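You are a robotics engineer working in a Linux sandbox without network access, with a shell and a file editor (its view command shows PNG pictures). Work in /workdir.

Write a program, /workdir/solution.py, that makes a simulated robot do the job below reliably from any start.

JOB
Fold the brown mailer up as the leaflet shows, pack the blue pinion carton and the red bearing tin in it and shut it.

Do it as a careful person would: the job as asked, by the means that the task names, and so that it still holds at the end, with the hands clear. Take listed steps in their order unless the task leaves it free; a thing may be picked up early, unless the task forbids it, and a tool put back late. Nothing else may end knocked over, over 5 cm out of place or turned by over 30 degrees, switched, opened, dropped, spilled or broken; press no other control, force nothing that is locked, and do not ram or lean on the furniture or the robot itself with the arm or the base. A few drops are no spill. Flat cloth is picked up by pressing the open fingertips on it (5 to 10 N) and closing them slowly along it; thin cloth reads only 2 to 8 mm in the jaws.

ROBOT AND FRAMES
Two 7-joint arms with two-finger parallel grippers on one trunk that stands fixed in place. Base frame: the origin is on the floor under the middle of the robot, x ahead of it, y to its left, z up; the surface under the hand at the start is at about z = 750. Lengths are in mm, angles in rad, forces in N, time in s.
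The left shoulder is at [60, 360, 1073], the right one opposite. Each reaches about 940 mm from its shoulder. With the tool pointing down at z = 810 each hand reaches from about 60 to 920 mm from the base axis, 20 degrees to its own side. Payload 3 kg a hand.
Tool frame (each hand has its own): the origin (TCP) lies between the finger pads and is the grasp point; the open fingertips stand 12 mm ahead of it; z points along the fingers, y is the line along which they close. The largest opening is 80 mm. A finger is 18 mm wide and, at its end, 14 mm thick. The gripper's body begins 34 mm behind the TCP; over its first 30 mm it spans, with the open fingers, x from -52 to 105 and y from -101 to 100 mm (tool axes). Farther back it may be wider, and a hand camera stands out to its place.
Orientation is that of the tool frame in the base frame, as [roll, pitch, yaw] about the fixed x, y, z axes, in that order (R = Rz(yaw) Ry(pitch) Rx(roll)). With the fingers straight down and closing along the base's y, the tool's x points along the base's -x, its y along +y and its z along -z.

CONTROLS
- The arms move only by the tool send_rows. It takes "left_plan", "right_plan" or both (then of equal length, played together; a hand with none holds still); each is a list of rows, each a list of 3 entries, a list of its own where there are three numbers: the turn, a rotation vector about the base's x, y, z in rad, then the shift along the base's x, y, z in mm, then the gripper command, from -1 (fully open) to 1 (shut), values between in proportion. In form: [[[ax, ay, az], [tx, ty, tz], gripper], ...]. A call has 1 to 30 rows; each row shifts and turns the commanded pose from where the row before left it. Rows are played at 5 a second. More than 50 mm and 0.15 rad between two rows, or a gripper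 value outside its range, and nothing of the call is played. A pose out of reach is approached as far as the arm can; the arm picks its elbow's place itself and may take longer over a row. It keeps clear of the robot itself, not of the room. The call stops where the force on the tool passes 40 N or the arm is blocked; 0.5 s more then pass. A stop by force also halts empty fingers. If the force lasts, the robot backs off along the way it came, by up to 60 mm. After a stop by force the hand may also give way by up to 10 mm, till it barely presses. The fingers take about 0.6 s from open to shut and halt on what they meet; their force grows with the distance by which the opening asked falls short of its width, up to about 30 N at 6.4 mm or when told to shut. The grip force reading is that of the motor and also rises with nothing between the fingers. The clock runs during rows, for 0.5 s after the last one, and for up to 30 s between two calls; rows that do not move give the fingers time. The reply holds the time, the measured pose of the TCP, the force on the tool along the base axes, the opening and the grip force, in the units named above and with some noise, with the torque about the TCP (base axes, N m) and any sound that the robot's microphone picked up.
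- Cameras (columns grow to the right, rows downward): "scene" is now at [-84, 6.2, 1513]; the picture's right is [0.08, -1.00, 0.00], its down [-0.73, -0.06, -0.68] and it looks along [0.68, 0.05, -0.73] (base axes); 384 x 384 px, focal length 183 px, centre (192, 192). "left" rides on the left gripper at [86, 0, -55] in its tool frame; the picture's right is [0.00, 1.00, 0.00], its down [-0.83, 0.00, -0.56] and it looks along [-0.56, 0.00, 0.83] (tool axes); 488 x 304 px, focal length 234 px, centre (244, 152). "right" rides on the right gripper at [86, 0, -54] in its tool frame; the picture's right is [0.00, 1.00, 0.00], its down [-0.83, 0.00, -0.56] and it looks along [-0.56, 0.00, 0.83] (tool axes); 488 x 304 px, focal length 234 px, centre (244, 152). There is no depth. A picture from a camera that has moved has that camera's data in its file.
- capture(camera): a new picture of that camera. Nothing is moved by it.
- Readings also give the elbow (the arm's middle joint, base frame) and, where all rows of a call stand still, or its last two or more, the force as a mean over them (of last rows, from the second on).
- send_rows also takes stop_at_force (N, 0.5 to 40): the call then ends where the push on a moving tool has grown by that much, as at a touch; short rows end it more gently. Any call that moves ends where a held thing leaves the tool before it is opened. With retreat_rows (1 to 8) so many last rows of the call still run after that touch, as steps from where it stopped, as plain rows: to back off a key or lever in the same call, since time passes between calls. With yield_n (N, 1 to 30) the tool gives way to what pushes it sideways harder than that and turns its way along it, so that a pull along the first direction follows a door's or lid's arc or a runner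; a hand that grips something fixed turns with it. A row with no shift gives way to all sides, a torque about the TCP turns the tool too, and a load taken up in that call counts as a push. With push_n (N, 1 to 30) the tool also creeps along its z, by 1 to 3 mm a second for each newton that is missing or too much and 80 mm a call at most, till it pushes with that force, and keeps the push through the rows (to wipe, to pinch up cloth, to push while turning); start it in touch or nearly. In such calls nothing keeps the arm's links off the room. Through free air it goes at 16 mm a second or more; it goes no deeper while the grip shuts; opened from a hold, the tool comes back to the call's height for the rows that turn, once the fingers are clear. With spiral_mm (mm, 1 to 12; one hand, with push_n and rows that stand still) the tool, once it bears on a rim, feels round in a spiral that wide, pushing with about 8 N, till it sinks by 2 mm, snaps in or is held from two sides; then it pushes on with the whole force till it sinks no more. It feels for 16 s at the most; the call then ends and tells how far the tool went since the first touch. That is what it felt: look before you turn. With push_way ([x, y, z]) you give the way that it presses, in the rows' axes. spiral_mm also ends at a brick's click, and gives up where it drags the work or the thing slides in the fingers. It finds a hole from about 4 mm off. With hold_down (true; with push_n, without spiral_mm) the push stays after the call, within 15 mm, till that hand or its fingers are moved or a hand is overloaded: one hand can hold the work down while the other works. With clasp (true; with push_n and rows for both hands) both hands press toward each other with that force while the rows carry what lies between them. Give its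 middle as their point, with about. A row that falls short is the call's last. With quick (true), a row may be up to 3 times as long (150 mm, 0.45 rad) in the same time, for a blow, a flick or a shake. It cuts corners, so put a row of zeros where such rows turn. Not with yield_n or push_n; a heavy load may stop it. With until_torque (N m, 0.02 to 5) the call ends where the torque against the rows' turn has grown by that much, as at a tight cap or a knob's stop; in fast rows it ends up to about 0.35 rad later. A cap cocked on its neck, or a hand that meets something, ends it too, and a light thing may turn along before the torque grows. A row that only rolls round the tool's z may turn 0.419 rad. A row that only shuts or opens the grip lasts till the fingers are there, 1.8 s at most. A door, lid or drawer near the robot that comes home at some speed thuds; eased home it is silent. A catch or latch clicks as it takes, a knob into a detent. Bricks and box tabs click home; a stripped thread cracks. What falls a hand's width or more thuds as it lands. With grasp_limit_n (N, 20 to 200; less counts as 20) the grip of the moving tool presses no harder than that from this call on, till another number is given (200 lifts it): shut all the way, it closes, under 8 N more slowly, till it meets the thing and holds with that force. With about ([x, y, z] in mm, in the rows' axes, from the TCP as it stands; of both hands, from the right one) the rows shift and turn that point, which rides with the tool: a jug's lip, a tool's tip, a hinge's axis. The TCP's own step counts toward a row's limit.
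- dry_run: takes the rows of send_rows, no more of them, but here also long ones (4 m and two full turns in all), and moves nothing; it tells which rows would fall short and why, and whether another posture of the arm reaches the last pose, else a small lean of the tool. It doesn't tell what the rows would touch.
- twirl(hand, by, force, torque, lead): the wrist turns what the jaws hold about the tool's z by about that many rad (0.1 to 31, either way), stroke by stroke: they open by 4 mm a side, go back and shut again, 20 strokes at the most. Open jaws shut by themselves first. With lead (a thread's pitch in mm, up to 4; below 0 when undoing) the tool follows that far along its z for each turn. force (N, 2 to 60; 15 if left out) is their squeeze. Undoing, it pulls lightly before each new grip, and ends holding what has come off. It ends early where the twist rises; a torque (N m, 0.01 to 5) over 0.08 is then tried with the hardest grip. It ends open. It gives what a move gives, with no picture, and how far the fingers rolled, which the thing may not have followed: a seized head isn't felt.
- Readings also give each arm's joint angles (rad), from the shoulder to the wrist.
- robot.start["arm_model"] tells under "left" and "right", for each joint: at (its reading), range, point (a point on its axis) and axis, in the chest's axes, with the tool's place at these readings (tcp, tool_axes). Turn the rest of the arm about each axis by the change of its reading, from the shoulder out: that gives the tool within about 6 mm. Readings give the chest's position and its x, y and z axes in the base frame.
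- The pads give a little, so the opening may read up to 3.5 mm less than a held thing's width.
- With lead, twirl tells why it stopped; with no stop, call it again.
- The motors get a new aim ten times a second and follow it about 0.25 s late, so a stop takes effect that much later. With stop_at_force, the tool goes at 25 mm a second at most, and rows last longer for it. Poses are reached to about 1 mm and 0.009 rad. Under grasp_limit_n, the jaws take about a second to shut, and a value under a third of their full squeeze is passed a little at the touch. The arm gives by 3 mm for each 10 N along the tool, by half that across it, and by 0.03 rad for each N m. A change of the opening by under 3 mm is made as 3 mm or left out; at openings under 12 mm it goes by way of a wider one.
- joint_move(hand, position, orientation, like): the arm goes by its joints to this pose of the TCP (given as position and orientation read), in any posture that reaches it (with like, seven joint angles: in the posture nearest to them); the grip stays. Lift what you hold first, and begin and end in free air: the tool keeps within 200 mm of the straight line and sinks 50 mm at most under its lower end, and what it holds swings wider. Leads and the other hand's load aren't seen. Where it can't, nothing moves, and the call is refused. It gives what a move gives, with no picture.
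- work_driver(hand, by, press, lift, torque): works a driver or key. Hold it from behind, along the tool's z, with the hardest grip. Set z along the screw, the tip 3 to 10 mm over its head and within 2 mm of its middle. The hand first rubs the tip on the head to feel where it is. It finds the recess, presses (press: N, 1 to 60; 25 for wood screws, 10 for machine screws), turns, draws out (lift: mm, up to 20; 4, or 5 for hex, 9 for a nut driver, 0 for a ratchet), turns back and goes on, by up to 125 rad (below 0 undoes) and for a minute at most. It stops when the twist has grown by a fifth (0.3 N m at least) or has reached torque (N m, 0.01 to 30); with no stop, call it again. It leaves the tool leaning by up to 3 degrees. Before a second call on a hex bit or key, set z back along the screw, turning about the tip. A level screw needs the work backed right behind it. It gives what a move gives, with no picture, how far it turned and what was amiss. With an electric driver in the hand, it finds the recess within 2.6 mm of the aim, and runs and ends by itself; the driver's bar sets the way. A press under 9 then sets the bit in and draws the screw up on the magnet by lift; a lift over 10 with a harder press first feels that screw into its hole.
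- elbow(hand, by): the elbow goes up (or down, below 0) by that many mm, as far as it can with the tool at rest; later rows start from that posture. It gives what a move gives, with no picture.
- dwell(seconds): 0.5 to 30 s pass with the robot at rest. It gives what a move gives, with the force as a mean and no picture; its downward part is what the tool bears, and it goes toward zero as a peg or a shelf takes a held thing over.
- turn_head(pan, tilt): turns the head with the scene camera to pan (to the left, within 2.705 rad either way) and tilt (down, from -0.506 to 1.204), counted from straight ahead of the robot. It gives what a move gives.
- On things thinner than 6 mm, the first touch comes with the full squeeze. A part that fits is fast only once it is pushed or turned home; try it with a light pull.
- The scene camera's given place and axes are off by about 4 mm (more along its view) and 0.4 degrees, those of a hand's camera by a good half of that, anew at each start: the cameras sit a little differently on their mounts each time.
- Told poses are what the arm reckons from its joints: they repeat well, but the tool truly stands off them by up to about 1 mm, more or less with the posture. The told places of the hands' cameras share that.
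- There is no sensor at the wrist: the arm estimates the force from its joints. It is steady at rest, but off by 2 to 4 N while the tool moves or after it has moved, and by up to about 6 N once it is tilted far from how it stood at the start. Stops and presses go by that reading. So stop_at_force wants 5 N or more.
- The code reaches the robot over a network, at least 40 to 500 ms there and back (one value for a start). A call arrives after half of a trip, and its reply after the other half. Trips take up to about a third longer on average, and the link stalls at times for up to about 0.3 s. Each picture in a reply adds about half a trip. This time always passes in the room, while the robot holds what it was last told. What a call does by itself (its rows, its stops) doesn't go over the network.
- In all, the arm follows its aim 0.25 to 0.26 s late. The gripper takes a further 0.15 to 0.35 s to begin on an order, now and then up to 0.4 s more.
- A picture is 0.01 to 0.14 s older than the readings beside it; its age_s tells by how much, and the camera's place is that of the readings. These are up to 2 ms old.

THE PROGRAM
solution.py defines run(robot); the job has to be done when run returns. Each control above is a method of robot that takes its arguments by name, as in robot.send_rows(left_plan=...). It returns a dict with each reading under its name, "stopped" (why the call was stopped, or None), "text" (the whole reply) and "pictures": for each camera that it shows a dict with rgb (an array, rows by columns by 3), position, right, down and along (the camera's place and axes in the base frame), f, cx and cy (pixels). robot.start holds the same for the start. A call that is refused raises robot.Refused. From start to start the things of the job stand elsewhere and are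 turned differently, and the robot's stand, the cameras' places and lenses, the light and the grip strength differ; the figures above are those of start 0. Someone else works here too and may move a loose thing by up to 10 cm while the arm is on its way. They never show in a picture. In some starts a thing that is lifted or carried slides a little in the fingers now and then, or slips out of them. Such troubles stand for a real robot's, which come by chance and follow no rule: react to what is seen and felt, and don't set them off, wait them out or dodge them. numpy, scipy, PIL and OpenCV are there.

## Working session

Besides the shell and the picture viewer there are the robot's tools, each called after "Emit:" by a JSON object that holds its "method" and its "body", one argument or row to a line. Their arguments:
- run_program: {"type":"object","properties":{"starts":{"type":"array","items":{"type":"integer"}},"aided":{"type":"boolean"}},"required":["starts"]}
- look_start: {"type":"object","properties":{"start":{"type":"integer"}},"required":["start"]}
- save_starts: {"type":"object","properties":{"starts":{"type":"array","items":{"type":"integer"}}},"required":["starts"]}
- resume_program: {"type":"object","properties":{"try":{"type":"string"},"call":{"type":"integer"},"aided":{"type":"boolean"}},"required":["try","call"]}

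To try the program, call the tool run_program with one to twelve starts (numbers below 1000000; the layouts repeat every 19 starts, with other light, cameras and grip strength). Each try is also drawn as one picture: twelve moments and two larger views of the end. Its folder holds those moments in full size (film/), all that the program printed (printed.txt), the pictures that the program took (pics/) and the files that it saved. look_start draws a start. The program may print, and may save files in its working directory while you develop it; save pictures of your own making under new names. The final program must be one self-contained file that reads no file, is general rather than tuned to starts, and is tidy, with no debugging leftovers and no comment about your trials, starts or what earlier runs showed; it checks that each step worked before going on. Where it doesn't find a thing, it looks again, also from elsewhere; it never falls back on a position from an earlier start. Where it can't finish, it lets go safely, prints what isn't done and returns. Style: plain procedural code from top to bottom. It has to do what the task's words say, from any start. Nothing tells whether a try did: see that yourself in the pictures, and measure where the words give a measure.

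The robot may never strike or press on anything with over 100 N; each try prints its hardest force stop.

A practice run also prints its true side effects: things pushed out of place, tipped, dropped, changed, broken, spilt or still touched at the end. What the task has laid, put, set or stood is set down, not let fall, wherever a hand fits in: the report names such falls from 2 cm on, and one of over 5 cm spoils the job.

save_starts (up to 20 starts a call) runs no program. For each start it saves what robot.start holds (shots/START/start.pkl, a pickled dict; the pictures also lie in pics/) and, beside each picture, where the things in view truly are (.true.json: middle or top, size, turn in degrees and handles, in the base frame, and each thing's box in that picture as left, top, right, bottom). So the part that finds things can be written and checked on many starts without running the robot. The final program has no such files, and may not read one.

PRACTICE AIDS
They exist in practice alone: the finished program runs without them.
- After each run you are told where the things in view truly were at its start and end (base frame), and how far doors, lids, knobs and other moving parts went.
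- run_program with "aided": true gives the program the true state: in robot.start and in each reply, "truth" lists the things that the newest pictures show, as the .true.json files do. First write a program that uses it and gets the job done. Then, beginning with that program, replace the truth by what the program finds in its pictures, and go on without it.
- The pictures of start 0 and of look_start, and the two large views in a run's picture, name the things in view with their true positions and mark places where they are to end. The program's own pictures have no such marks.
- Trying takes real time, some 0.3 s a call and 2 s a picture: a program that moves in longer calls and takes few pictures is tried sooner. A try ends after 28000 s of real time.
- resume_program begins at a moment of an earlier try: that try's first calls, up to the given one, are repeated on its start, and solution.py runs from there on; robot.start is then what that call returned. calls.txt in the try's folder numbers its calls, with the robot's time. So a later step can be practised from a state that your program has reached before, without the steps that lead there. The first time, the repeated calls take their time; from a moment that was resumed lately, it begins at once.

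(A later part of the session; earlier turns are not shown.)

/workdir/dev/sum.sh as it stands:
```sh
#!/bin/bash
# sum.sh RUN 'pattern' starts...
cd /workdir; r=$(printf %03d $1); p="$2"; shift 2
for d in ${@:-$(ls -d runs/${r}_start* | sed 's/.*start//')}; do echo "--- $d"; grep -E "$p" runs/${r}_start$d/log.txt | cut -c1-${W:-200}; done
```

Emit:
{"method": "run_program", "body": {
  "starts": [110,111,112,113,114,115,116,117],
  "aided": true
}}

```text
start 110: the program ran to its end; ended at 905 s after 473 calls; force stops 0; side effects: none; picture: runs/051_start110/film.png
truly, at the start (base frame, mm): brown mailer middle [512.0, 77.0, 751.0], turned -108.0 degrees; blue pinion carton middle [643.0, 332.0, 759.0], turned 18.0 degrees; brown mailer inside top [516.0, 76.0, 753.0], turned -108.0 degrees; red bearing tin middle [667.0, -140.0, 758.0], turned -75.0 degrees; brown mailer right lid wing middle [639.0, -62.0, 751.0], turned to 0.0 degrees (shut 90.0, open 0.0); brown mailer left inner wall middle [567.0, 249.0, 751.0], turned to -0.0 degrees (shut 90.0, open 0.0); brown mailer right back ear middle [558.0, -45.0, 751.0], turned to 0.0 degrees (shut 90.0, open 0.0); brown mailer left wall top middle [557.0, 218.0, 751.0], turned to -0.0 degrees (shut 90.0, open 0.0); yellow club t-shirt middle [611.0, 512.0, 802.0], its own corners (two of the hem, then the upper outer ends) [[731.0, 533.0, 805.0], [728.0, 468.0, 800.0], [641.0, 441.0, 801.0], [645.0, 584.0, 803.0]], the middle of its top edge [736.0, 512.0, 799.0], 27% lying open; brown mailer left outer wall middle [547.0, 185.0, 751.0], turned to -0.0 degrees (shut 90.0, open 0.0); brown mailer right inner wall middle [457.0, -96.0, 751.0], turned to -0.0 degrees (shut 90.0, open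 0.0); brown mailer left front ear middle [466.0, 199.0, 751.0], turned to -0.0 degrees (shut 90.0, open 0.0); brown mailer right outer wall middle [478.0, -32.0, 751.0], turned to -0.0 degrees (shut 90.0, open 0.0); brown mailer lid middle [667.0, 28.0, 751.0], turned to -0.0 degrees (shut 90.0, open 0.0); brown mailer left back ear middle [620.0, 150.0, 751.0], turned to 0.0 degrees (shut 90.0, open 0.0); folded yellow club t-shirt middle [631.0, 519.0, 781.0], turned -89.0 degrees
truly, at the end (base frame, mm): brown mailer right wall top middle [507.0, -27.0, 812.0], turned to 91.7 degrees (shut 90.0, open 0.0); brown mailer left wall top middle [500.0, 133.0, 812.0], turned to 91.4 degrees (shut 90.0, open 0.0); brown mailer right lid wing middle [508.0, -18.0, 788.0], turned to 91.7 degrees (shut 90.0, open 0.0); brown mailer right outer wall middle [507.0, -30.0, 782.0], turned to 89.6 degrees (shut 90.0, open 0.0); brown mailer left lid wing middle [502.0, 126.0, 788.0], turned to 89.0 degrees (shut 90.0, open 0.0); brown mailer left outer wall middle [500.0, 137.0, 782.0], turned to 89.6 degrees (shut 90.0, open 0.0); brown mailer right inner wall middle [507.0, -23.0, 783.0], turned to 87.7 degrees (shut 90.0, open 0.0); brown mailer left inner wall middle [501.0, 129.0, 783.0], turned to 87.9 degrees (shut 90.0, open 0.0); brown mailer lid middle [504.0, 53.0, 810.0], turned to 91.5 degrees (shut 90.0, open 0.0); brown mailer back wall middle [555.0, 55.0, 782.0], turned to 91.2 degrees (shut 90.0, open 0.0); brown mailer front wall middle [452.0, 51.0, 782.0], turned to 89.2 degrees (shut 90.0, open 0.0); instruction sheet middle [485.0, -350.0, 750.0], its own corners [[373.0, -287.0, 750.0], [388.0, -435.0, 750.0], [597.0, -413.0, 750.0], [582.0, -266.0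, 750.0]], 100% lying open; yellow club t-shirt middle [611.0, 512.0, 802.0], its own corners (two of the hem, then the upper outer ends) [[731.0, 533.0, 805.0], [728.0, 468.0, 800.0], [641.0, 441.0, 801.0], [645.0, 584.0, 803.0]], the middle of its top edge [736.0, 512.0, 799.0], 27% lying open; folded yellow club t-shirt middle [629.0, 511.0, 760.0], turned -91.0 degrees
truly, parts that move: brown mailer right lid wing turns from 90 (shut) to 0 (open) degrees: 0 at the start, -1.6 to 160.2 on the way, 91.7 at the end; brown mailer left inner wall turns from 90 (shut) to 0 (open) degrees: -0 at the start, -0 to 154.3 on the way, 87.9 at the end; brown mailer right back ear turns from 90 (shut) to 0 (open) degrees: 0 at the start, 0 to 155.7 on the way, 89.5 at the end; brown mailer left wall top turns from 90 (shut) to 0 (open) degrees: -0 at the start, -0 to 94.1 on the way, 91.4 at the end; brown mailer left outer wall turns from 90 (shut) to 0 (open) degrees: -0 at the start, -0 to 90.5 on the way, 89.6 at the end; brown mailer right inner wall turns from 90 (shut) to 0 (open) degrees: -0 at the start, -0 to 154.3 on the way, 87.7 at the end; brown mailer left front ear turns from 90 (shut) to 0 (open) degrees: -0 at the start, -0 to 151.5 on the way, 89.4 at the end; brown mailer right outer wall turns from 90 (shut) to 0 (open) degrees: -0 at the start, -0 to 90.5 on the way, 89.6 at the end
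The mailer is folded, packed and shut.

start 111: the program ran to its end; ended at 866 s after 494 calls; force stops 0; side effects: none; picture: runs/051_start111/film.png
truly, at the start (base frame, mm): brown mailer middle [558.0, -18.0, 751.0], turned -102.0 degrees; blue pinion carton middle [628.0, 243.0, 759.0], turned 1.0 degrees; brown mailer inside top [562.0, -19.0, 753.0], turned -102.0 degrees; red bearing tin middle [671.0, -253.0, 758.0], turned -74.0 degrees; yellow club t-shirt middle [611.0, 412.0, 802.0], its own corners (two of the hem, then the upper outer ends) [[731.0, 433.0, 805.0], [728.0, 368.0, 800.0], [641.0, 341.0, 801.0], [645.0, 484.0, 803.0]], the middle of its top edge [736.0, 412.0, 799.0], 27% lying open; brown mailer left inner wall middle [596.0, 158.0, 751.0], turned to -0.0 degrees (shut 90.0, open 0.0); brown mailer right inner wall middle [519.0, -195.0, 751.0], turned to -0.0 degrees (shut 90.0, open 0.0); brown mailer right wall top middle [526.0, -163.0, 751.0], turned to -0.0 degrees (shut 90.0, open 0.0); brown mailer left wall top middle [589.0, 126.0, 751.0], turned to -0.0 degrees (shut 90.0, open 0.0); brown mailer left front ear middle [501.0, 99.0, 751.0], turned to -0.0 degrees (shut 90.0, open 0.0); folded yellow club t-shirt middle [631.0, 419.0, 781.0], turned -89.0 degrees; brown mailer right back ear middle [615.0, -136.0, 751.0], turned to 0.0 degrees (shut 90.0, open 0.0); brown mailer right outer wall middle [533.0, -130.0, 751.0], turned to -0.0 degrees (shut 90.0, open 0.0); folded yellow club t-shirt middle [629.0, 411.0, 760.0], turned -91.0 degrees; brown mailer left outer wall middle [582.0, 93.0, 751.0], turned to -0.0 degrees (shut 90.0, open 0.0); brown mailer right lid wing middle [696.0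, -145.0, 751.0], turned to 0.0 degrees (shut 90.0, open 0.0)
truly, at the end (base frame, mm): brown mailer right wall top middle [551.0, -126.0, 812.0], turned to 91.5 degrees (shut 90.0, open 0.0); brown mailer left wall top middle [533.0, 33.0, 812.0], turned to 91.4 degrees (shut 90.0, open 0.0); brown mailer right outer wall middle [552.0, -129.0, 782.0], turned to 89.5 degrees (shut 90.0, open 0.0); brown mailer right lid wing middle [551.0, -115.0, 788.0], turned to 98.1 degrees (shut 90.0, open 0.0); brown mailer left outer wall middle [533.0, 37.0, 782.0], turned to 89.6 degrees (shut 90.0, open 0.0); brown mailer right inner wall middle [551.0, -122.0, 783.0], turned to 87.8 degrees (shut 90.0, open 0.0); brown mailer left lid wing middle [536.0, 22.0, 788.0], turned to 99.8 degrees (shut 90.0, open 0.0); brown mailer left inner wall middle [534.0, 30.0, 783.0], turned to 87.9 degrees (shut 90.0, open 0.0); brown mailer lid middle [543.0, -46.0, 810.0], turned to 91.5 degrees (shut 90.0, open 0.0); brown mailer back wall middle [593.0, -41.0, 782.0], turned to 91.1 degrees (shut 90.0, open 0.0); brown mailer front wall middle [491.0, -52.0, 782.0], turned to 89.3 degrees (shut 90.0, open 0.0); instruction sheet middle [485.0, -450.0, 750.0], its own corners [[373.0, -387.0, 750.0], [388.0, -535.0, 750.0], [597.0, -513.0, 750.0], [582.0, -366.0, 750.0]], 100% lying open; yellow club t-shirt middle [611.0, 412.0, 802.0], its own corners (two of the hem, then the upper outer ends) [[731.0, 433.0, 805.0], [728.0, 368.0, 800.0], [641.0, 341.0, 801.0], [645.0, 484.0, 803.0]], the middle of its top edge [736.0, 412.0, 799.0], 27% lying open; folded yellow club t-shirt middle [629.0, 411.0, 760.0], turned -91.0 degrees; parts scale middle [765.0, -550.0, 759.0], turned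 -90.0 degrees
truly, parts that move: brown mailer left inner wall turns from 90 (shut) to 0 (open) degrees: -0 at the start, -0 to 154.2 on the way, 87.9 at the end; brown mailer right inner wall turns from 90 (shut) to 0 (open) degrees: -0 at the start, -0 to 154.3 on the way, 87.8 at the end; brown mailer right wall top turns from 90 (shut) to 0 (open) degrees: -0 at the start, -0 to 94.2 on the way, 91.5 at the end; brown mailer left wall top turns from 90 (shut) to 0 (open) degrees: -0 at the start, -0 to 94.1 on the way, 91.4 at the end; brown mailer left front ear turns from 90 (shut) to 0 (open) degrees: -0 at the start, -0 to 152.5 on the way, 89.4 at the end; brown mailer right back ear turns from 90 (shut) to 0 (open) degrees: 0 at the start, 0 to 155.8 on the way, 89.4 at the end; brown mailer right outer wall turns from 90 (shut) to 0 (open) degrees: -0 at the start, -0 to 90.6 on the way, 89.5 at the end; brown mailer left outer wall turns from 90 (shut) to 0 (open) degrees: -0 at the start, -0.1 to 90.5 on the way, 89.6 at the end
The mailer is folded, packed and shut.

start 112: the program ran to its end; ended at 934 s after 481 calls; force stops 0; side effects: none; picture: runs/051_start112/film.png
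truly, at the start (base frame, mm): brown mailer middle [412.0, -19.0, 751.0], turned -104.0 degrees; blue pinion carton middle [569.0, 203.0, 759.0], turned 21.0 degrees; brown mailer inside top [416.0, -20.0, 753.0], turned -104.0 degrees; red bearing tin middle [556.0, -254.0, 758.0], turned -90.0 degrees; brown mailer left inner wall middle [456.0, 156.0, 751.0], turned to -0.0 degrees (shut 90.0, open 0.0); brown mailer left wall top middle [448.0, 124.0, 751.0], turned to -0.0 degrees (shut 90.0, open 0.0); brown mailer left outer wall middle [440.0, 91.0, 751.0], turned to -0.0 degrees (shut 90.0, open 0.0); brown mailer left back ear middle [515.0, 60.0, 751.0], turned to 0.0 degrees (shut 90.0, open 0.0); brown mailer left front ear middle [359.0, 100.0, 751.0], turned to -0.0 degrees (shut 90.0, open 0.0); brown mailer left lid wing middle [592.0, 32.0, 751.0], turned to 0.0 degrees (shut 90.0, open 0.0); brown mailer back wall middle [492.0, -39.0, 751.0], turned to -0.0 degrees (shut 90.0, open 0.0); brown mailer front wall middle [333.0, 0.0, 751.0], turned to 0.0 degrees (shut 90.0, open 0.0); yellow club t-shirt middle [511.0, 412.0, 802.0], its own corners (two of the hem, then the upper outer ends) [[631.0, 433.0, 805.0], [628.0, 368.0, 800.0], [541.0, 342.0, 801.0], [545.0, 484.0, 803.0]], the middle of its top edge [636.0, 412.0, 799.0], 27% lying open; brown mailer lid middle [569.0, -59.0, 751.0], turned to -0.0 degrees (shut 90.0, open 0.0); brown mailer right lid wing middle [547.0, -150.0, 751.0], turned to 0.0 degrees (shut 90.0, open 0.0); folded yellow club t-shirt middle [531.0, 419.0, 781.0], turned -89.0 degrees
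truly, at the end (base frame, mm): brown mailer right wall top middle [471.0, -145.0, 812.0], turned to 91.9 degrees (shut 90.0, open 0.0); brown mailer left wall top middle [464.0, 16.0, 812.0], turned to 91.2 degrees (shut 90.0, open 0.0); brown mailer right lid wing middle [472.0, -136.0, 788.0], turned to 90.7 degrees (shut 90.0, open 0.0); brown mailer right outer wall middle [471.0, -148.0, 782.0], turned to 89.6 degrees (shut 90.0, open 0.0); brown mailer left outer wall middle [464.0, 19.0, 782.0], turned to 89.5 degrees (shut 90.0, open 0.0); brown mailer left lid wing middle [466.0, 7.0, 788.0], turned to 92.4 degrees (shut 90.0, open 0.0); brown mailer right inner wall middle [471.0, -141.0, 783.0], turned to 87.5 degrees (shut 90.0, open 0.0); brown mailer left inner wall middle [464.0, 12.0, 783.0], turned to 88.1 degrees (shut 90.0, open 0.0); brown mailer lid middle [468.0, -64.0, 810.0], turned to 91.5 degrees (shut 90.0, open 0.0); brown mailer back wall middle [518.0, -62.0, 782.0], turned to 91.0 degrees (shut 90.0, open 0.0); brown mailer front wall middle [416.0, -67.0, 782.0], turned to 89.4 degrees (shut 90.0, open 0.0); instruction sheet middle [385.0, -450.0, 750.0], its own corners [[273.0, -387.0, 750.0], [288.0, -535.0, 750.0], [497.0, -513.0, 750.0], [482.0, -365.0, 750.0]], 100% lying open; yellow club t-shirt middle [511.0, 412.0, 802.0], its own corners (two of the hem, then the upper outer ends) [[631.0, 433.0, 805.0], [628.0, 368.0, 800.0], [541.0, 342.0, 801.0], [545.0, 484.0, 803.0]], the middle of its top edge [636.0, 412.0, 799.0], 27% lying open; folded yellow club t-shirt middle [529.0, 411.0, 760.0], turned -91.0 degrees; mailer leaflet middle [870.0, 68.0, 883.0], turned -81.0 degrees; parts scale middle [665.0, -550.0, 759.0],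 turned -90.0 degrees
truly, parts that move: brown mailer left inner wall turns from 90 (shut) to 0 (open) degrees: -0 at the start, -0 to 154.3 on the way, 88.1 at the end; brown mailer left wall top turns from 90 (shut) to 0 (open) degrees: -0 at the start, -0 to 94.1 on the way, 91.2 at the end; brown mailer left outer wall turns from 90 (shut) to 0 (open) degrees: -0 at the start, -0.1 to 90.5 on the way, 89.5 at the end; brown mailer left back ear turns from 90 (shut) to 0 (open) degrees: 0 at the start, 0 to 157.2 on the way, 89.4 at the end; brown mailer left front ear turns from 90 (shut) to 0 (open) degrees: -0 at the start, -0 to 152.8 on the way, 89.4 at the end; brown mailer left lid wing turns from 90 (shut) to 0 (open) degrees: 0 at the start, -1.3 to 160.7 on the way, 92.4 at the end; brown mailer back wall turns from 90 (shut) to 0 (open) degrees: -0 at the start, -0 to 133 on the way, 91 at the end; brown mailer front wall turns from 90 (shut) to 0 (open) degrees: 0 at the start, 0 to 128.3 on the way, 89.4 at the end
The mailer is folded, packed and shut.

start 113: the program ran to its end; ended at 857 s after 489 calls; force stops 0; side effects: none; picture: runs/051_start113/film.png
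truly, at the start (base frame, mm): brown mailer middle [423.0, 59.0, 751.0], turned -79.0 degrees; blue pinion carton middle [590.0, 242.0, 759.0], turned 0.0 degrees; brown mailer inside top [427.0, 59.0, 753.0], turned -79.0 degrees; red bearing tin middle [617.0, -259.0, 758.0], turned -68.0 degrees; brown mailer right inner wall middle [457.0, -119.0, 751.0], turned to -0.0 degrees (shut 90.0, open 0.0); yellow club t-shirt middle [561.0, 412.0, 802.0], its own corners (two of the hem, then the upper outer ends) [[681.0, 433.0, 805.0], [678.0, 368.0, 800.0], [591.0, 341.0, 801.0], [595.0, 484.0, 803.0]], the middle of its top edge [686.0, 412.0, 799.0], 27% lying open; brown mailer right wall top middle [451.0, -87.0, 751.0], turned to -0.0 degrees (shut 90.0, open 0.0); brown mailer left lid wing middle [566.0, 181.0, 751.0], turned to 0.0 degrees (shut 90.0, open 0.0); brown mailer left back ear middle [484.0, 174.0, 751.0], turned to 0.0 degrees (shut 90.0, open 0.0); brown mailer right outer wall middle [444.0, -53.0, 751.0], turned to -0.0 degrees (shut 90.0, open 0.0); folded yellow club t-shirt middle [581.0, 419.0, 781.0], turned -89.0 degrees; brown mailer right back ear middle [521.0, -27.0, 751.0], turned to 0.0 degrees (shut 90.0, open 0.0); brown mailer left inner wall middle [390.0, 236.0, 751.0], turned to -0.0 degrees (shut 90.0, open 0.0); folded yellow club t-shirt middle [579.0, 411.0, 760.0], turned -91.0 degrees; brown mailer left outer wall middle [402.0, 171.0, 751.0], turned to -0.0 degrees (shut 90.0, open 0.0); brown mailer lid middle [583.0, 88.0, 751.0], turned to -0.0 degrees (shut 90.0, open 0.0)
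truly, at the end (base frame, mm): brown mailer left wall top middle [467.0, 32.0, 812.0], turned to 91.8 degrees (shut 90.0, open 0.0); brown mailer right wall top middle [468.0, -128.0, 812.0], turned to 91.9 degrees (shut 90.0, open 0.0); brown mailer left outer wall middle [467.0, 35.0, 782.0], turned to 89.6 degrees (shut 90.0, open 0.0); brown mailer left lid wing middle [469.0, 22.0, 788.0], turned to 93.6 degrees (shut 90.0, open 0.0); brown mailer right outer wall middle [468.0, -132.0, 782.0], turned to 89.6 degrees (shut 90.0, open 0.0); brown mailer right lid wing middle [469.0, -119.0, 788.0], turned to 92.8 degrees (shut 90.0, open 0.0); brown mailer left inner wall middle [467.0, 28.0, 783.0], turned to 87.5 degrees (shut 90.0, open 0.0); brown mailer right inner wall middle [468.0, -125.0, 783.0], turned to 87.4 degrees (shut 90.0, open 0.0); brown mailer lid middle [468.0, -48.0, 810.0], turned to 91.5 degrees (shut 90.0, open 0.0); brown mailer back wall middle [519.0, -48.0, 782.0], turned to 91.1 degrees (shut 90.0, open 0.0); brown mailer front wall middle [416.0, -48.0, 782.0], turned to 89.2 degrees (shut 90.0, open 0.0); instruction sheet middle [435.0, -450.0, 750.0], its own corners [[323.0, -387.0, 750.0], [338.0, -535.0, 750.0], [547.0, -513.0, 750.0], [532.0, -366.0, 750.0]], 100% lying open; yellow club t-shirt middle [561.0, 412.0, 802.0], its own corners (two of the hem, then the upper outer ends) [[681.0, 433.0, 805.0], [678.0, 368.0, 800.0], [591.0, 341.0, 801.0], [595.0, 484.0, 803.0]], the middle of its top edge [686.0, 412.0, 799.0], 27% lying open; folded yellow club t-shirt middle [579.0, 411.0, 760.0], turned -91.0 degrees
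truly, parts that move: brown mailer right inner wall turns from 90 (shut) to 0 (open) degrees: -0 at the start, -0 to 154.4 on the way, 87.4 at the end; brown mailer right wall top turns from 90 (shut) to 0 (open) degrees: -0 at the start, -0 to 94.2 on the way, 91.9 at the end; brown mailer left lid wing turns from 90 (shut) to 0 (open) degrees: 0 at the start, -1.3 to 164.4 on the way, 93.6 at the end; brown mailer left back ear turns from 90 (shut) to 0 (open) degrees: 0 at the start, 0 to 157.5 on the way, 89.4 at the end; brown mailer right outer wall turns from 90 (shut) to 0 (open) degrees: -0 at the start, -0 to 90.5 on the way, 89.6 at the end; brown mailer right back ear turns from 90 (shut) to 0 (open) degrees: 0 at the start, 0 to 155.9 on the way, 89.4 at the end; brown mailer left inner wall turns from 90 (shut) to 0 (open) degrees: -0 at the start, -0 to 154.2 on the way, 87.5 at the end; brown mailer left outer wall turns from 90 (shut) to 0 (open) degrees: -0 at the start, -0.2 to 90.5 on the way, 89.6 at the end
Trouble: the mailer cannot be made out in the pictures.
The mailer is folded, packed and shut.

start 114: the program ran to its end; ended at 805 s after 463 calls; force stops 0; side effects: none; picture: runs/051_start114/film.png
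truly, at the start (base frame, mm): brown mailer middle [379.0, -49.0, 751.0], turned -110.0 degrees; blue pinion carton middle [514.0, 220.0, 759.0], turned 17.0 degrees; brown mailer inside top [383.0, -50.0, 753.0], turned -110.0 degrees; red bearing tin middle [555.0, -276.0, 758.0], turned -87.0 degrees; yellow club t-shirt middle [511.0, 412.0, 802.0], its own corners (two of the hem, then the upper outer ends) [[631.0, 433.0, 805.0], [628.0, 368.0, 800.0], [541.0, 341.0, 801.0], [545.0, 484.0, 803.0]], the middle of its top edge [636.0, 412.0, 799.0], 27% lying open; folded yellow club t-shirt middle [531.0, 419.0, 781.0], turned -89.0 degrees; brown mailer right lid wing middle [499.0, -193.0, 751.0], turned to 0.0 degrees (shut 90.0, open 0.0); folded yellow club t-shirt middle [529.0, 411.0, 760.0], turned -91.0 degrees; parts scale middle [665.0, -550.0, 759.0], turned -90.0 degrees; desk lamp middle [846.0, -425.0, 978.0], turned -78.0 degrees; brown mailer left inner wall middle [441.0, 121.0, 751.0], turned to -0.0 degrees (shut 90.0, open 0.0); brown mailer tuck flap middle [604.0, -130.0, 751.0], turned to -0.0 degrees (shut 90.0, open 0.0); instruction sheet middle [385.0, -450.0, 750.0], its own corners [[273.0, -387.0, 750.0], [288.0, -535.0, 750.0], [497.0, -513.0, 750.0], [482.0, -366.0, 750.0]], 100% lying open; parts scale tare button middle [579.0, -605.0, 769.0], slid to -0.0 (shut 0.0, open 2.0); brown mailer right back ear middle [420.0, -173.0, 751.0], turned to 0.0 degrees (shut 90.0, open 0.0); brown mailer lid middle [532.0, -104.0, 751.0], turned to -0.0 degrees (shut 90.0, open 0.0)
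truly, at the end (base frame, mm): brown mailer right wall top middle [475.0, -143.0, 812.0], turned to 92.0 degrees (shut 90.0, open 0.0); brown mailer left wall top middle [468.0, 17.0, 812.0], turned to 92.0 degrees (shut 90.0, open 0.0); brown mailer right outer wall middle [475.0, -146.0, 782.0], turned to 89.6 degrees (shut 90.0, open 0.0); brown mailer right lid wing middle [476.0, -133.0, 788.0], turned to 94.0 degrees (shut 90.0, open 0.0); brown mailer left lid wing middle [470.0, 9.0, 788.0], turned to 90.4 degrees (shut 90.0, open 0.0); brown mailer left outer wall middle [468.0, 21.0, 782.0], turned to 89.6 degrees (shut 90.0, open 0.0); brown mailer right inner wall middle [475.0, -139.0, 783.0], turned to 87.3 degrees (shut 90.0, open 0.0); brown mailer left inner wall middle [468.0, 13.0, 783.0], turned to 87.3 degrees (shut 90.0, open 0.0); brown mailer lid middle [472.0, -63.0, 810.0], turned to 91.5 degrees (shut 90.0, open 0.0); brown mailer back wall middle [522.0, -61.0, 782.0], turned to 91.1 degrees (shut 90.0, open 0.0); brown mailer front wall middle [420.0, -65.0, 782.0], turned to 89.2 degrees (shut 90.0, open 0.0); instruction sheet middle [385.0, -450.0, 750.0], its own corners [[273.0, -387.0, 750.0], [288.0, -535.0, 750.0], [497.0, -513.0, 750.0], [482.0, -366.0, 750.0]], 100% lying open; yellow club t-shirt middle [511.0, 412.0, 802.0], its own corners (two of the hem, then the upper outer ends) [[631.0, 433.0, 805.0], [628.0, 368.0, 800.0], [541.0, 341.0, 801.0], [545.0, 484.0, 803.0]], the middle of its top edge [636.0, 412.0, 799.0], 27% lying open; folded yellow club t-shirt middle [529.0, 411.0, 760.0], turned -91.0 degrees; parts scale middle [665.0, -550.0, 759.0], turned -90.0 degrees; desk lamp middle [846.0, -425.0, 978.0], turned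 -78.0 degrees
truly, parts that move: brown mailer right lid wing turns from 90 (shut) to 0 (open) degrees: 0 at the start, -7.4 to 164.4 on the way, 94 at the end; brown mailer left inner wall turns from 90 (shut) to 0 (open) degrees: -0 at the start, -0 to 154.4 on the way, 87.3 at the end; brown mailer tuck flap turns from 90 (shut) to 0 (open) degrees: -0 at the start, -6.3 to 113.4 on the way, 88.1 at the end; parts scale tare button slides from 0 (shut) to 2 (open) mm: -0 at the start, -0 to -0 on the way, -0 at the end; brown mailer right back ear turns from 90 (shut) to 0 (open) degrees: 0 at the start, 0 to 156.5 on the way, 89.5 at the end; brown mailer lid turns from 90 (shut) to 0 (open) degrees: -0 at the start, -83.8 to 91.5 on the way, 91.5 at the end; brown mailer right inner wall turns from 90 (shut) to 0 (open) degrees: -0 at the start, -0 to 154.3 on the way, 87.3 at the end; brown mailer right outer wall turns from 90 (shut) to 0 (open) degrees: -0 at the start, -0.1 to 90.5 on the way, 89.6 at the end
The mailer is folded, packed and shut.

start 115: the program ran to its end; ended at 886 s after 472 calls; force stops 1, the hardest at 40 N; side effects: none; picture: runs/051_start115/film.png
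truly, at the start (base frame, mm): brown mailer middle [529.0, 60.0, 751.0], turned -96.0 degrees; blue pinion carton middle [690.0, 264.0, 759.0], turned 13.0 degrees; brown mailer inside top [533.0, 60.0, 753.0], turned -96.0 degrees; red bearing tin middle [605.0, -180.0, 758.0], turned -111.0 degrees; brown mailer left inner wall middle [550.0, 240.0, 751.0], turned to -0.0 degrees (shut 90.0, open 0.0); brown mailer left wall top middle [546.0, 207.0, 751.0], turned to -0.0 degrees (shut 90.0, open 0.0); brown mailer left outer wall middle [542.0, 174.0, 751.0], turned to -0.0 degrees (shut 90.0, open 0.0); brown mailer left front ear middle [461.0, 171.0, 751.0], turned to -0.0 degrees (shut 90.0, open 0.0); brown mailer left back ear middle [621.0, 153.0, 751.0], turned to 0.0 degrees (shut 90.0, open 0.0); brown mailer front wall middle [448.0, 70.0, 751.0], turned to 0.0 degrees (shut 90.0, open 0.0); yellow club t-shirt middle [611.0, 462.0, 802.0], its own corners (two of the hem, then the upper outer ends) [[731.0, 483.0, 805.0], [728.0, 418.0, 800.0], [641.0, 391.0, 801.0], [645.0, 534.0, 803.0]], the middle of its top edge [736.0, 462.0, 799.0], 27% lying open; brown mailer back wall middle [611.0, 51.0, 751.0], turned to -0.0 degrees (shut 90.0, open 0.0); brown mailer left lid wing middle [702.0, 136.0, 751.0], turned to 0.0 degrees (shut 90.0, open 0.0); brown mailer right inner wall middle [509.0, -119.0, 751.0], turned to -0.0 degrees (shut 90.0, open 0.0); brown mailer right wall top middle [513.0, -87.0, 751.0], turned to -0.0 degrees (shut 90.0, open 0.0); brown mailer right back ear middle [598.0, -51.0, 751.0], turned to 0.0 degrees (shut 90.0, open 0.0)
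truly, at the end (base frame, mm): brown mailer right wall top middle [505.0, -74.0, 812.0], turned to 92.0 degrees (shut 90.0, open 0.0); brown mailer left wall top middle [504.0, 86.0, 812.0], turned to 91.5 degrees (shut 90.0, open 0.0); brown mailer right outer wall middle [505.0, -77.0, 782.0], turned to 89.6 degrees (shut 90.0, open 0.0); brown mailer right lid wing middle [506.0, -64.0, 788.0], turned to 95.0 degrees (shut 90.0, open 0.0); brown mailer left outer wall middle [504.0, 90.0, 782.0], turned to 89.6 degrees (shut 90.0, open 0.0); brown mailer left lid wing middle [506.0, 78.0, 788.0], turned to 91.1 degrees (shut 90.0, open 0.0); brown mailer right inner wall middle [505.0, -70.0, 783.0], turned to 87.3 degrees (shut 90.0, open 0.0); brown mailer left inner wall middle [505.0, 83.0, 783.0], turned to 87.8 degrees (shut 90.0, open 0.0); brown mailer lid middle [505.0, 6.0, 810.0], turned to 91.4 degrees (shut 90.0, open 0.0); brown mailer back wall middle [556.0, 6.0, 782.0], turned to 91.2 degrees (shut 90.0, open 0.0); brown mailer front wall middle [453.0, 6.0, 782.0], turned to 89.2 degrees (shut 90.0, open 0.0); instruction sheet middle [485.0, -400.0, 750.0], its own corners [[373.0, -337.0, 750.0], [388.0, -485.0, 750.0], [597.0, -463.0, 750.0], [582.0, -316.0, 750.0]], 100% lying open; yellow club t-shirt middle [611.0, 462.0, 802.0], its own corners (two of the hem, then the upper outer ends) [[731.0, 483.0, 805.0], [728.0, 418.0, 800.0], [641.0, 391.0, 801.0], [645.0, 534.0, 803.0]], the middle of its top edge [736.0, 462.0, 799.0], 27% lying open; folded yellow club t-shirt middle [629.0, 461.0, 760.0], turned -91.0 degrees
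truly, parts that move: brown mailer left inner wall turns from 90 (shut) to 0 (open) degrees: -0 at the start, -0 to 154.2 on the way, 87.8 at the end; brown mailer left wall top turns from 90 (shut) to 0 (open) degrees: -0 at the start, -0 to 94.1 on the way, 91.5 at the end; brown mailer left outer wall turns from 90 (shut) to 0 (open) degrees: -0 at the start, -0.1 to 90.5 on the way, 89.6 at the end; brown mailer left front ear turns from 90 (shut) to 0 (open) degrees: -0 at the start, -0 to 150.7 on the way, 89.4 at the end; brown mailer left back ear turns from 90 (shut) to 0 (open) degrees: 0 at the start, 0 to 157.8 on the way, 89.5 at the end; brown mailer front wall turns from 90 (shut) to 0 (open) degrees: 0 at the start, 0 to 127.5 on the way, 89.2 at the end; brown mailer back wall turns from 90 (shut) to 0 (open) degrees: -0 at the start, -0 to 131.4 on the way, 91.2 at the end; brown mailer left lid wing turns from 90 (shut) to 0 (open) degrees: 0 at the start, -1.2 to 159.7 on the way, 91.1 at the end
The mailer is folded, packed and shut.

start 116: the program ran to its end; ended at 846 s after 495 calls; force stops 0; side effects: none; picture: runs/051_start116/film.png
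truly, at the start (base frame, mm): brown mailer middle [555.0, 49.0, 751.0], turned -86.0 degrees; blue pinion carton middle [656.0, 228.0, 759.0], turned -6.0 degrees; brown mailer inside top [559.0, 50.0, 753.0], turned -86.0 degrees; red bearing tin middle [680.0, -260.0, 758.0], turned -115.0 degrees; brown mailer left inner wall middle [543.0, 230.0, 751.0], turned to -0.0 degrees (shut 90.0, open 0.0); brown mailer left wall top middle [545.0, 197.0, 751.0], turned to -0.0 degrees (shut 90.0, open 0.0); brown mailer left outer wall middle [547.0, 163.0, 751.0], turned to -0.0 degrees (shut 90.0, open 0.0); brown mailer left front ear middle [468.0, 146.0, 751.0], turned to -0.0 degrees (shut 90.0, open 0.0); brown mailer left back ear middle [629.0, 157.0, 751.0], turned to 0.0 degrees (shut 90.0, open 0.0); yellow club t-shirt middle [611.0, 412.0, 802.0], its own corners (two of the hem, then the upper outer ends) [[731.0, 433.0, 805.0], [728.0, 368.0, 800.0], [641.0, 341.0, 801.0], [645.0, 484.0, 803.0]], the middle of its top edge [736.0, 412.0, 799.0], 27% lying open; brown mailer right inner wall middle [567.0, -131.0, 751.0], turned to -0.0 degrees (shut 90.0, open 0.0); brown mailer right wall top middle [565.0, -98.0, 751.0], turned to -0.0 degrees (shut 90.0, open 0.0); folded yellow club t-shirt middle [631.0, 419.0, 781.0], turned -89.0 degrees; folded yellow club t-shirt middle [629.0, 411.0, 760.0], turned -91.0 degrees; brown mailer left lid wing middle [711.0, 154.0, 751.0], turned to 0.0 degrees (shut 90.0, open 0.0); brown mailer right outer wall middle [563.0, -65.0, 751.0], turned to -0.0 degrees (shut 90.0, open 0.0)
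truly, at the end (base frame, mm): brown mailer right wall top middle [505.0, -134.0, 812.0], turned to 92.2 degrees (shut 90.0, open 0.0); brown mailer left wall top middle [504.0, 26.0, 812.0], turned to 92.0 degrees (shut 90.0, open 0.0); brown mailer right outer wall middle [505.0, -137.0, 782.0], turned to 89.6 degrees (shut 90.0, open 0.0); brown mailer right lid wing middle [506.0, -124.0, 788.0], turned to 95.1 degrees (shut 90.0, open 0.0); brown mailer left outer wall middle [504.0, 30.0, 782.0], turned to 89.6 degrees (shut 90.0, open 0.0); brown mailer left lid wing middle [505.0, 18.0, 788.0], turned to 91.6 degrees (shut 90.0, open 0.0); brown mailer right inner wall middle [505.0, -130.0, 783.0], turned to 87.1 degrees (shut 90.0, open 0.0); brown mailer left inner wall middle [504.0, 23.0, 783.0], turned to 87.4 degrees (shut 90.0, open 0.0); brown mailer lid middle [505.0, -54.0, 810.0], turned to 91.5 degrees (shut 90.0, open 0.0); brown mailer back wall middle [555.0, -54.0, 782.0], turned to 91.1 degrees (shut 90.0, open 0.0); brown mailer front wall middle [453.0, -54.0, 782.0], turned to 89.2 degrees (shut 90.0, open 0.0); instruction sheet middle [485.0, -450.0, 750.0], its own corners [[373.0, -387.0, 750.0], [388.0, -535.0, 750.0], [597.0, -513.0, 750.0], [582.0, -366.0, 750.0]], 100% lying open; yellow club t-shirt middle [611.0, 412.0, 802.0], its own corners (two of the hem, then the upper outer ends) [[731.0, 433.0, 805.0], [728.0, 368.0, 800.0], [641.0, 341.0, 801.0], [645.0, 484.0, 803.0]], the middle of its top edge [736.0, 412.0, 799.0], 27% lying open; folded yellow club t-shirt middle [629.0, 411.0, 760.0], turned -91.0 degrees
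truly, parts that move: brown mailer left inner wall turns from 90 (shut) to 0 (open) degrees: -0 at the start, -0 to 154.2 on the way, 87.4 at the end; brown mailer left wall top turns from 90 (shut) to 0 (open) degrees: -0 at the start, -0 to 94.2 on the way, 92 at the end; brown mailer left outer wall turns from 90 (shut) to 0 (open) degrees: -0 at the start, -0.1 to 90.5 on the way, 89.6 at the end; brown mailer left front ear turns from 90 (shut) to 0 (open) degrees: -0 at the start, -0 to 150.1 on the way, 89.4 at the end; brown mailer left back ear turns from 90 (shut) to 0 (open) degrees: 0 at the start, 0 to 158.8 on the way, 89.4 at the end; brown mailer right inner wall turns from 90 (shut) to 0 (open) degrees: -0 at the start, -0 to 154.2 on the way, 87.1 at the end; brown mailer right wall top turns from 90 (shut) to 0 (open) degrees: -0 at the start, -0.1 to 94.1 on the way, 92.2 at the end; brown mailer left lid wing turns from 90 (shut) to 0 (open) degrees: 0 at the start, -1.1 to 161.1 on the way, 91.6 at the end
The mailer is folded, packed and shut.

start 117: the program ran to its end; ended at 924 s after 485 calls; force stops 0; side effects: none; picture: runs/051_start117/film.png
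truly, at the start (base frame, mm): brown mailer middle [437.0, 77.0, 751.0], turned -95.0 degrees; blue pinion carton middle [540.0, 242.0, 759.0], turned 0.0 degrees; brown mailer inside top [440.0, 77.0, 753.0], turned -95.0 degrees; red bearing tin middle [576.0, -269.0, 758.0], turned -84.0 degrees; brown mailer right inner wall middle [421.0, -103.0, 751.0], turned to -0.0 degrees (shut 90.0, open 0.0); brown mailer right wall top middle [423.0, -70.0, 751.0], turned to -0.0 degrees (shut 90.0, open 0.0); brown mailer right outer wall middle [426.0, -36.0, 751.0], turned to -0.0 degrees (shut 90.0, open 0.0); brown mailer right back ear middle [508.0, -32.0, 751.0], turned to 0.0 degrees (shut 90.0, open 0.0); yellow club t-shirt middle [511.0, 412.0, 802.0], its own corners (two of the hem, then the upper outer ends) [[631.0, 433.0, 805.0], [628.0, 368.0, 800.0], [541.0, 341.0, 801.0], [545.0, 484.0, 803.0]], the middle of its top edge [636.0, 412.0, 799.0], 27% lying open; brown mailer right lid wing middle [590.0, -31.0, 751.0], turned to 0.0 degrees (shut 90.0, open 0.0); brown mailer right front ear middle [347.0, -18.0, 751.0], turned to -0.0 degrees (shut 90.0, open 0.0); folded yellow club t-shirt middle [529.0, 411.0, 760.0], turned -91.0 degrees; brown mailer left inner wall middle [453.0, 257.0, 751.0], turned to -0.0 degrees (shut 90.0, open 0.0); instruction sheet middle [385.0, -450.0, 750.0], its own corners [[273.0, -387.0, 750.0], [288.0, -535.0, 750.0], [497.0, -513.0, 750.0], [482.0, -366.0, 750.0]], 100% lying open; brown mailer left wall top middle [450.0, 224.0, 751.0], turned to -0.0 degrees (shut 90.0, open 0.0); brown mailer left outer wall middle [447.0, 191.0, 751.0], turned to -0.0 degrees (shut 90.0, open 0.0)
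truly, at the end (base frame, mm): brown mailer right wall top middle [472.0, -136.0, 812.0], turned to 92.0 degrees (shut 90.0, open 0.0); brown mailer left wall top middle [468.0, 24.0, 812.0], turned to 91.6 degrees (shut 90.0, open 0.0); brown mailer right outer wall middle [472.0, -140.0, 782.0], turned to 89.6 degrees (shut 90.0, open 0.0); brown mailer right lid wing middle [473.0, -127.0, 788.0], turned to 93.9 degrees (shut 90.0, open 0.0); brown mailer left outer wall middle [468.0, 27.0, 782.0], turned to 89.5 degrees (shut 90.0, open 0.0); brown mailer left lid wing middle [470.0, 15.0, 788.0], turned to 92.8 degrees (shut 90.0, open 0.0); brown mailer right inner wall middle [472.0, -133.0, 783.0], turned to 87.3 degrees (shut 90.0, open 0.0); brown mailer left inner wall middle [468.0, 20.0, 783.0], turned to 87.7 degrees (shut 90.0, open 0.0); brown mailer lid middle [470.0, -56.0, 810.0], turned to 91.5 degrees (shut 90.0, open 0.0); brown mailer back wall middle [521.0, -55.0, 782.0], turned to 91.1 degrees (shut 90.0, open 0.0); brown mailer front wall middle [418.0, -57.0, 782.0], turned to 89.2 degrees (shut 90.0, open 0.0); instruction sheet middle [385.0, -450.0, 750.0], its own corners [[273.0, -387.0, 750.0], [288.0, -535.0, 750.0], [497.0, -513.0, 750.0], [482.0, -366.0, 750.0]], 100% lying open; yellow club t-shirt middle [511.0, 412.0, 802.0], its own corners (two of the hem, then the upper outer ends) [[631.0, 433.0, 805.0], [628.0, 368.0, 800.0], [541.0, 341.0, 801.0], [545.0, 484.0, 803.0]], the middle of its top edge [636.0, 412.0, 799.0], 27% lying open; folded yellow club t-shirt middle [529.0, 411.0, 760.0], turned -91.0 degrees; mailer leaflet middle [847.0, 124.0, 883.0], turned -74.0 degrees; parts scale middle [665.0, -550.0, 759.0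], turned -90.0 degrees
truly, parts that move: brown mailer right inner wall turns from 90 (shut) to 0 (open) degrees: -0 at the start, -0 to 154.4 on the way, 87.3 at the end; brown mailer right wall top turns from 90 (shut) to 0 (open) degrees: -0 at the start, -0 to 94.2 on the way, 92 at the end; brown mailer right outer wall turns from 90 (shut) to 0 (open) degrees: -0 at the start, -0 to 90.5 on the way, 89.6 at the end; brown mailer right back ear turns from 90 (shut) to 0 (open) degrees: 0 at the start, 0 to 156.1 on the way, 89.4 at the end; brown mailer right lid wing turns from 90 (shut) to 0 (open) degrees: 0 at the start, -6.2 to 163.8 on the way, 93.9 at the end; brown mailer right front ear turns from 90 (shut) to 0 (open) degrees: -0 at the start, -0 to 152.6 on the way, 89.4 at the end; brown mailer left inner wall turns from 90 (shut) to 0 (open) degrees: -0 at the start, -0 to 154.2 on the way, 87.7 at the end; brown mailer left wall top turns from 90 (shut) to 0 (open) degrees: -0 at the start, -0 to 94 on the way, 91.6 at the end
The mailer is folded, packed and shut.
```

```bash
cd /workdir; dev/sum.sh 51 'STUCK|LOST|SHIFT|STOP|REFUSED'; grep -n -B8 -A8 'LOST' runs/051_start113/log.txt | cut -c1-190
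```

```text
--- 110
251 roll_side t=479 l p[-1. 72. 43.] F[ 1. -1.  2.] g23 H3 q0.6,0.4,-0.1,2.4,0.1,0.4,0.4 STOP stopped in row 12 (left hand): the held thing left the tool; the commanded pose is now the measured one | 
255 roll_side t=486 l p[ 1. 79. 36.] F[ 1. -1.  1.] g16 H3 q0.7,0.4,-0.2,2.4,0.0,0.4,0.5 STOP stopped in row 6 (left hand): the held thing left the tool; the commanded pose is now the measured one | F
461 shut_lid t=883 r p[-23. -15.  89.] F[6. 0. 3.] g49 H2 q-0.2,0.8,1.0,2.1,-1.3,0.8,0.0 STOP stopped in row 14 (right hand): the held thing left the tool; the commanded pose is now the measured one |
--- 111
244 roll_side t=426 l p[-0. 80. 36.] F[-1. -0. -1.] g15 H3 q0.9,0.5,-0.2,2.2,0.1,0.5,0.6 STOP stopped in row 5 (left hand): the held thing left the tool; the commanded pose is now the measured one | F
246 roll_side t=429 l p[-0. 80. 35.] F[ 1. -0.  0.] g15 H3 q0.9,0.5,-0.2,2.2,0.1,0.5,0.6 STOP stopped in row 4 (left hand): the held thing left the tool; the commanded pose is now the measured one | F
249 roll_side t=433 l p[ 0. 81. 34.] F[ 2. -1. -2.] g13 H4 q0.9,0.5,-0.2,2.2,0.1,0.5,0.6 STOP stopped in row 5 (left hand): the held thing left the tool; the commanded pose is now the measured one | F
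315 roll_side t=556 r p[ -0. -82.  34.] F[ 0. -0.  2.] g11 q0.6,0.4,-0.1,2.3,-0.1,0.4,0.7 STOP stopped in row 7 (right hand): the held thing left the tool; the commanded pose is now the measured one |
317 roll_side t=559 r p[  0. -82.  34.] F[-0. -0.  0.] g12 q0.6,0.4,-0.1,2.3,-0.1,0.4,0.7 STOP stopped in row 5 (right hand): the held thing left the tool; the commanded pose is now the measured one |
403 SHIFT let_front red bearing tin [500. -69. 761.] [504. -72. 761.] 0
405 SHIFT fold_wing blue pinion carton [506. -17. 762.] [515. -22. 762.] 0
405 SHIFT fold_wing red bearing tin [504. -72. 761.] [531. -77. 761.] 0
405 SHIFT fold_wing brown mailer [501. -41. 751.] [516. -46. 752.] 0
410 SHIFT fold_wing blue pinion carton [516. -21. 762.] [536. -10. 765.] 2
410 SHIFT fold_wing red bearing tin [531. -77. 762.] [538. -67. 763.] 2
410 SHIFT fold_wing brown mailer [516. -45. 752.] [531. -33. 754.] 2
411 SHIFT fold_wing blue pinion carton [536. -10. 765.] [537.  -6. 766.] 2
412 SHIFT fold_wing red bearing tin [540. -64. 763.] [544. -65. 763.] 2
414 SHIFT fold_wing blue pinion carton [542.  -7. 766.] [524. -16. 762.] 0
414 SHIFT fold_wing red bearing tin [547. -65. 763.] [542. -69. 761.] 0
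414 SHIFT fold_wing brown mailer [539. -30. 755.] [526. -38. 752.] 0
415 SHIFT fold_wing blue pinion carton [524. -16. 762.] [528. -14. 763.] 1
416 SHIFT fold_wing blue pinion carton [528. -14. 763.] [534. -12. 765.] 2
416 SHIFT fold_wing red bearing tin [543. -68. 762.] [547. -67. 763.] 2
425 SHIFT let_tuck blue pinion carton [540.  -8. 768.] [543.  -2. 770.] 5
425 SHIFT let_tuck red bearing tin [550. -64. 765.] [552. -58. 765.] 5
426 SHIFT let_tuck blue pinion carton [543.  -2. 770.] [537. -13. 762.] 0
426 SHIFT let_tuck red bearing tin [552. -58. 765.] [549. -70. 762.] 0
426 SHIFT let_tuck brown mailer [540. -24. 758.] [534. -37. 752.] 0
433 SHIFT fold_wing blue pinion carton [539. -17. 762.] [544. -18. 762.] 0
433 SHIFT fold_wing red bearing tin [550. -73. 762.] [554. -75. 762.] 0
436 SHIFT fold_wing blue pinion carton [548. -17. 762.] [554. -18. 763.] 1
436 SHIFT fold_wing red bearing tin [557. -74. 762.] [561. -75. 764.] 1
438 SHIFT fold_wing blue pinion carton [554. -18. 763.] [549. -17. 763.] 1
438 SHIFT fold_wing red bearing tin [561. -76. 764.] [557. -74. 763.] 1
441 SHIFT let_tuck red bearing tin [557. -74. 763.] [553. -75. 765.] 2
442 SHIFT let_tuck blue pinion carton [546. -18. 764.] [542. -19. 762.] 0
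442 SHIFT let_tuck red bearing tin [553. -75. 765.] [549. -76. 761.] 0
--- 112
254 roll_side t=490 l p[ 1. 73. 44.] F[-1.  0.  1.] g23 H4 q0.9,0.5,-0.2,2.3,0.2,0.4,0.6 STOP stopped in row 12 (left hand): the held thing left the tool; the commanded pose is now the measured one | 
258 roll_side t=496 l p[-0. 79. 36.] F[-2. -1.  2.] g16 H5 q1.0,0.5,-0.2,2.2,0.1,0.5,0.7 STOP stopped in row 5 (left hand): the held thing left the tool; the commanded pose is now the measured one | F
260 roll_side t=499 l p[ 0. 80. 35.] F[-2. -1.  2.] g15 H4 q1.0,0.5,-0.3,2.2,0.1,0.5,0.7 STOP stopped in row 4 (left hand): the held thing left the tool; the commanded pose is now the measured one | F
469 shut_lid t=912 r p[-24. -15.  89.] F[-1. -1. -0.] g49 H4 q1.0,0.2,-0.4,2.6,-0.5,0.1,-0.5 STOP stopped in row 15 (right hand): the held thing left the tool; the commanded pose is now the measured o
--- 113
124 LOOK lift_lid lslr 3.9s d(-1.5 -1.7 -0.3)n11 F=74+2 B=35+1 t=22-0 LOST
STUCK the mailer cannot be made out in the pictures
264 roll_side t=462 l p[ 1. 79. 36.] F[-2.  1.  2.] g16 H4 q0.9,0.5,-0.2,2.3,0.1,0.5,0.6 STOP stopped in row 4 (left hand): the held thing left the tool; the commanded pose is now the measured one | F
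266 roll_side t=466 l p[ 0. 82. 34.] F[-3.  1.  0.] g15 H3 q0.9,0.5,-0.2,2.3,0.1,0.5,0.6 STOP stopped in row 5 (left hand): the held thing left the tool; the commanded pose is now the measured one | F
439 SHIFT take_tuck red bearing tin [470. -76. 761.] [472. -80. 763.] 1
477 shut_lid t=836 r p[-23. -14.  90.] F[-1.  1.  2.] g48 H3 q-0.5,0.5,1.0,2.4,-1.3,0.6,0.1 STOP stopped in row 14 (right hand): the held thing left the tool; the commanded pose is now the measured on
--- 114
244 roll_side t=424 l p[-0. 81. 36.] F[-0. -3.  2.] g15 H-2 q1.0,0.5,-0.2,2.2,0.1,0.5,0.7 STOP stopped in row 5 (left hand): the held thing left the tool; the commanded pose is now the measured one | 
415 SHIFT take_tuck blue pinion carton [473. -34. 762.] [474. -38. 763.] 1
415 SHIFT take_tuck red bearing tin [472. -91. 761.] [473. -95. 763.] 1
--- 115
37 pry t=66 l p[-120.   31.   13.] F[-2. -1. -1.] g12 H0 q0.7,0.4,-0.1,2.6,0.1,0.2,0.4 STOP stopped in row 4 (left hand): the force on the tool passed its limit at 40 N (the readings are from after th
249 roll_side t=470 l p[-0. 80. 35.] F[-1. -0. -1.] g15 H-0 q0.8,0.5,-0.2,2.3,0.1,0.5,0.5 STOP stopped in row 7 (left hand): the held thing left the tool; the commanded pose is now the measured one | 
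460 shut_lid t=864 r p[-22. -15.  90.] F[2. 1. 1.] g48 H0 q-0.3,0.6,1.0,2.2,-1.3,0.7,0.0 STOP stopped in row 13 (right hand): the held thing left the tool; the commanded pose is now the measured one |
--- 116
261 roll_side t=445 l p[ 0. 79. 35.] F[ 1. -1.  1.] g15 H4 q0.9,0.5,-0.2,2.1,0.1,0.5,0.6 STOP stopped in row 7 (left hand): the held thing left the tool; the commanded pose is now the measured one | F
264 roll_side t=448 l p[ 0. 82. 34.] F[ 0. -0.  0.] g10 H4 q0.9,0.5,-0.2,2.2,0.1,0.5,0.6 STOP stopped in row 5 (left hand): the held thing left the tool; the commanded pose is now the measured one | F
339 roll_side t=580 r p[ -0. -78.  42.] F[ 3. -2.  1.] g16 q0.4,0.4,0.1,2.4,-0.0,0.4,0.5 STOP stopped in row 3 (right hand): the held thing left the tool; the commanded pose is now the measured one | 
341 roll_side t=583 r p[ -0. -83.  33.] F[ 2. -1.  4.] g15 q0.5,0.4,-0.1,2.3,-0.2,0.4,0.7 STOP stopped in row 7 (right hand): the held thing left the tool; the commanded pose is now the measured one |
--- 117
170 SHIFT fold_ear red bearing tin [ 576. -269.  758.] [ 636. -276.  758.] 0
262 roll_side t=496 l p[ 1. 79. 35.] F[ 1. -1. -1.] g16 H4 q1.0,0.5,-0.2,2.2,0.1,0.5,0.7 STOP stopped in row 7 (left hand): the held thing left the tool; the commanded pose is now the measured one | F
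266 roll_side t=503 l p[-0. 82. 33.] F[ 1.  0. -1.] g10 H5 q1.0,0.5,-0.2,2.3,0.1,0.5,0.6 STOP stopped in row 3 (left hand): the held thing left the tool; the commanded pose is now the measured one | F
107-113 lift_lid.W t=171 H20 | F=74 L=3 t=99 | [-0.  1.  1.] y1 t0
108-114 lift_lid t=173 l p[216.  41.  28.] F[-0.  0.  0.] g80 H20 | F=74 t=53 | [-0.  1.  1.] y1 t0
109-115 lift_lid t=178 l p[216.  40.  28.] F[-4. -1. -1.] g3 H20 | F=74 L=2 t=79 | [1. 1. 1.] y1 t0
110-116 lift_lid t=182 l p[ 89.  40. 184.] F[-1. -3. -1.] g3 H24 | F=74 B=72 L=8 t=-6 | [1. 1. 3.] y1 t2
111-117 lift_lid.W t=186 H24 | F=74 B=73 L=7 t=-7 | [1. 2. 3.] y1 t2
112-118 lift_lid t=188 l p[171.  40. 141.] F[-5.  1. -2.] g3 H23 | F=74 B=43 L=3 t=24 | [1. 2. 3.] y1 t1
113-119 lift_lid t=190 l p[172.  41. 142.] F[-2.  2.  0.] g40 H22 | F=74 B=40 t=23 | [1. 2. 1.] y1 t0
114-120 lift_lid t=193 l p[198. 165. 150.] F[-3. -1.  0.] g80 H22 | F=74 B=35 t=22 | [1. 2. 1.] y1 t0
115:124 LOOK lift_lid lslr 3.9s d(-1.5 -1.7 -0.3)n11 F=74+2 B=35+1 t=22-0 LOST
116-STUCK the mailer cannot be made out in the pictures
117-125 let_go t=199 l p[198. 166. 151.] F[-3. -1.  0.] g80 | F=74 B=35 t=22 | [2. 2. 1.] y1 t0
118-126 let_go t=201 r p[-29. -34.  16.] F[-1. -0.  0.] g80 | F=74 B=34 t=22 | [1. 1. 1.] y1 t0
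119-127 let_go t=204 l p[220. 189. 176.] F[-3.  1.  0.] g80 | F=74 B=34 | [1. 1. 1.] y1 t0
120-128 let_go t=204 l p[220. 189. 220.] F[-1.  2.  1.] g80 | F=74 B=34 | [2. 1. 1.] y1 t0
121-129 let_go t=206 r p[-34. -35.  47.] F[-0.  0. -1.] g80 | F=74 B=34 | [1. 1. 1.] y1 t0
122-130 let_go t=208 r p[-34. -35. 220.] F[-0.  1. -1.] g80 | F=74 B=34 t=22 | [1. 1. 1.] y1 t0
123-131 take_stock.J t=211 l p[  4. 333. 270.] F[-1.  1. -0.] g80 q-0.1,-0.3,0.2,2.6,0.1,0.9,-1.5 | F=74 B=34 t=22 | [1. 1. 1.] y1 t0
```

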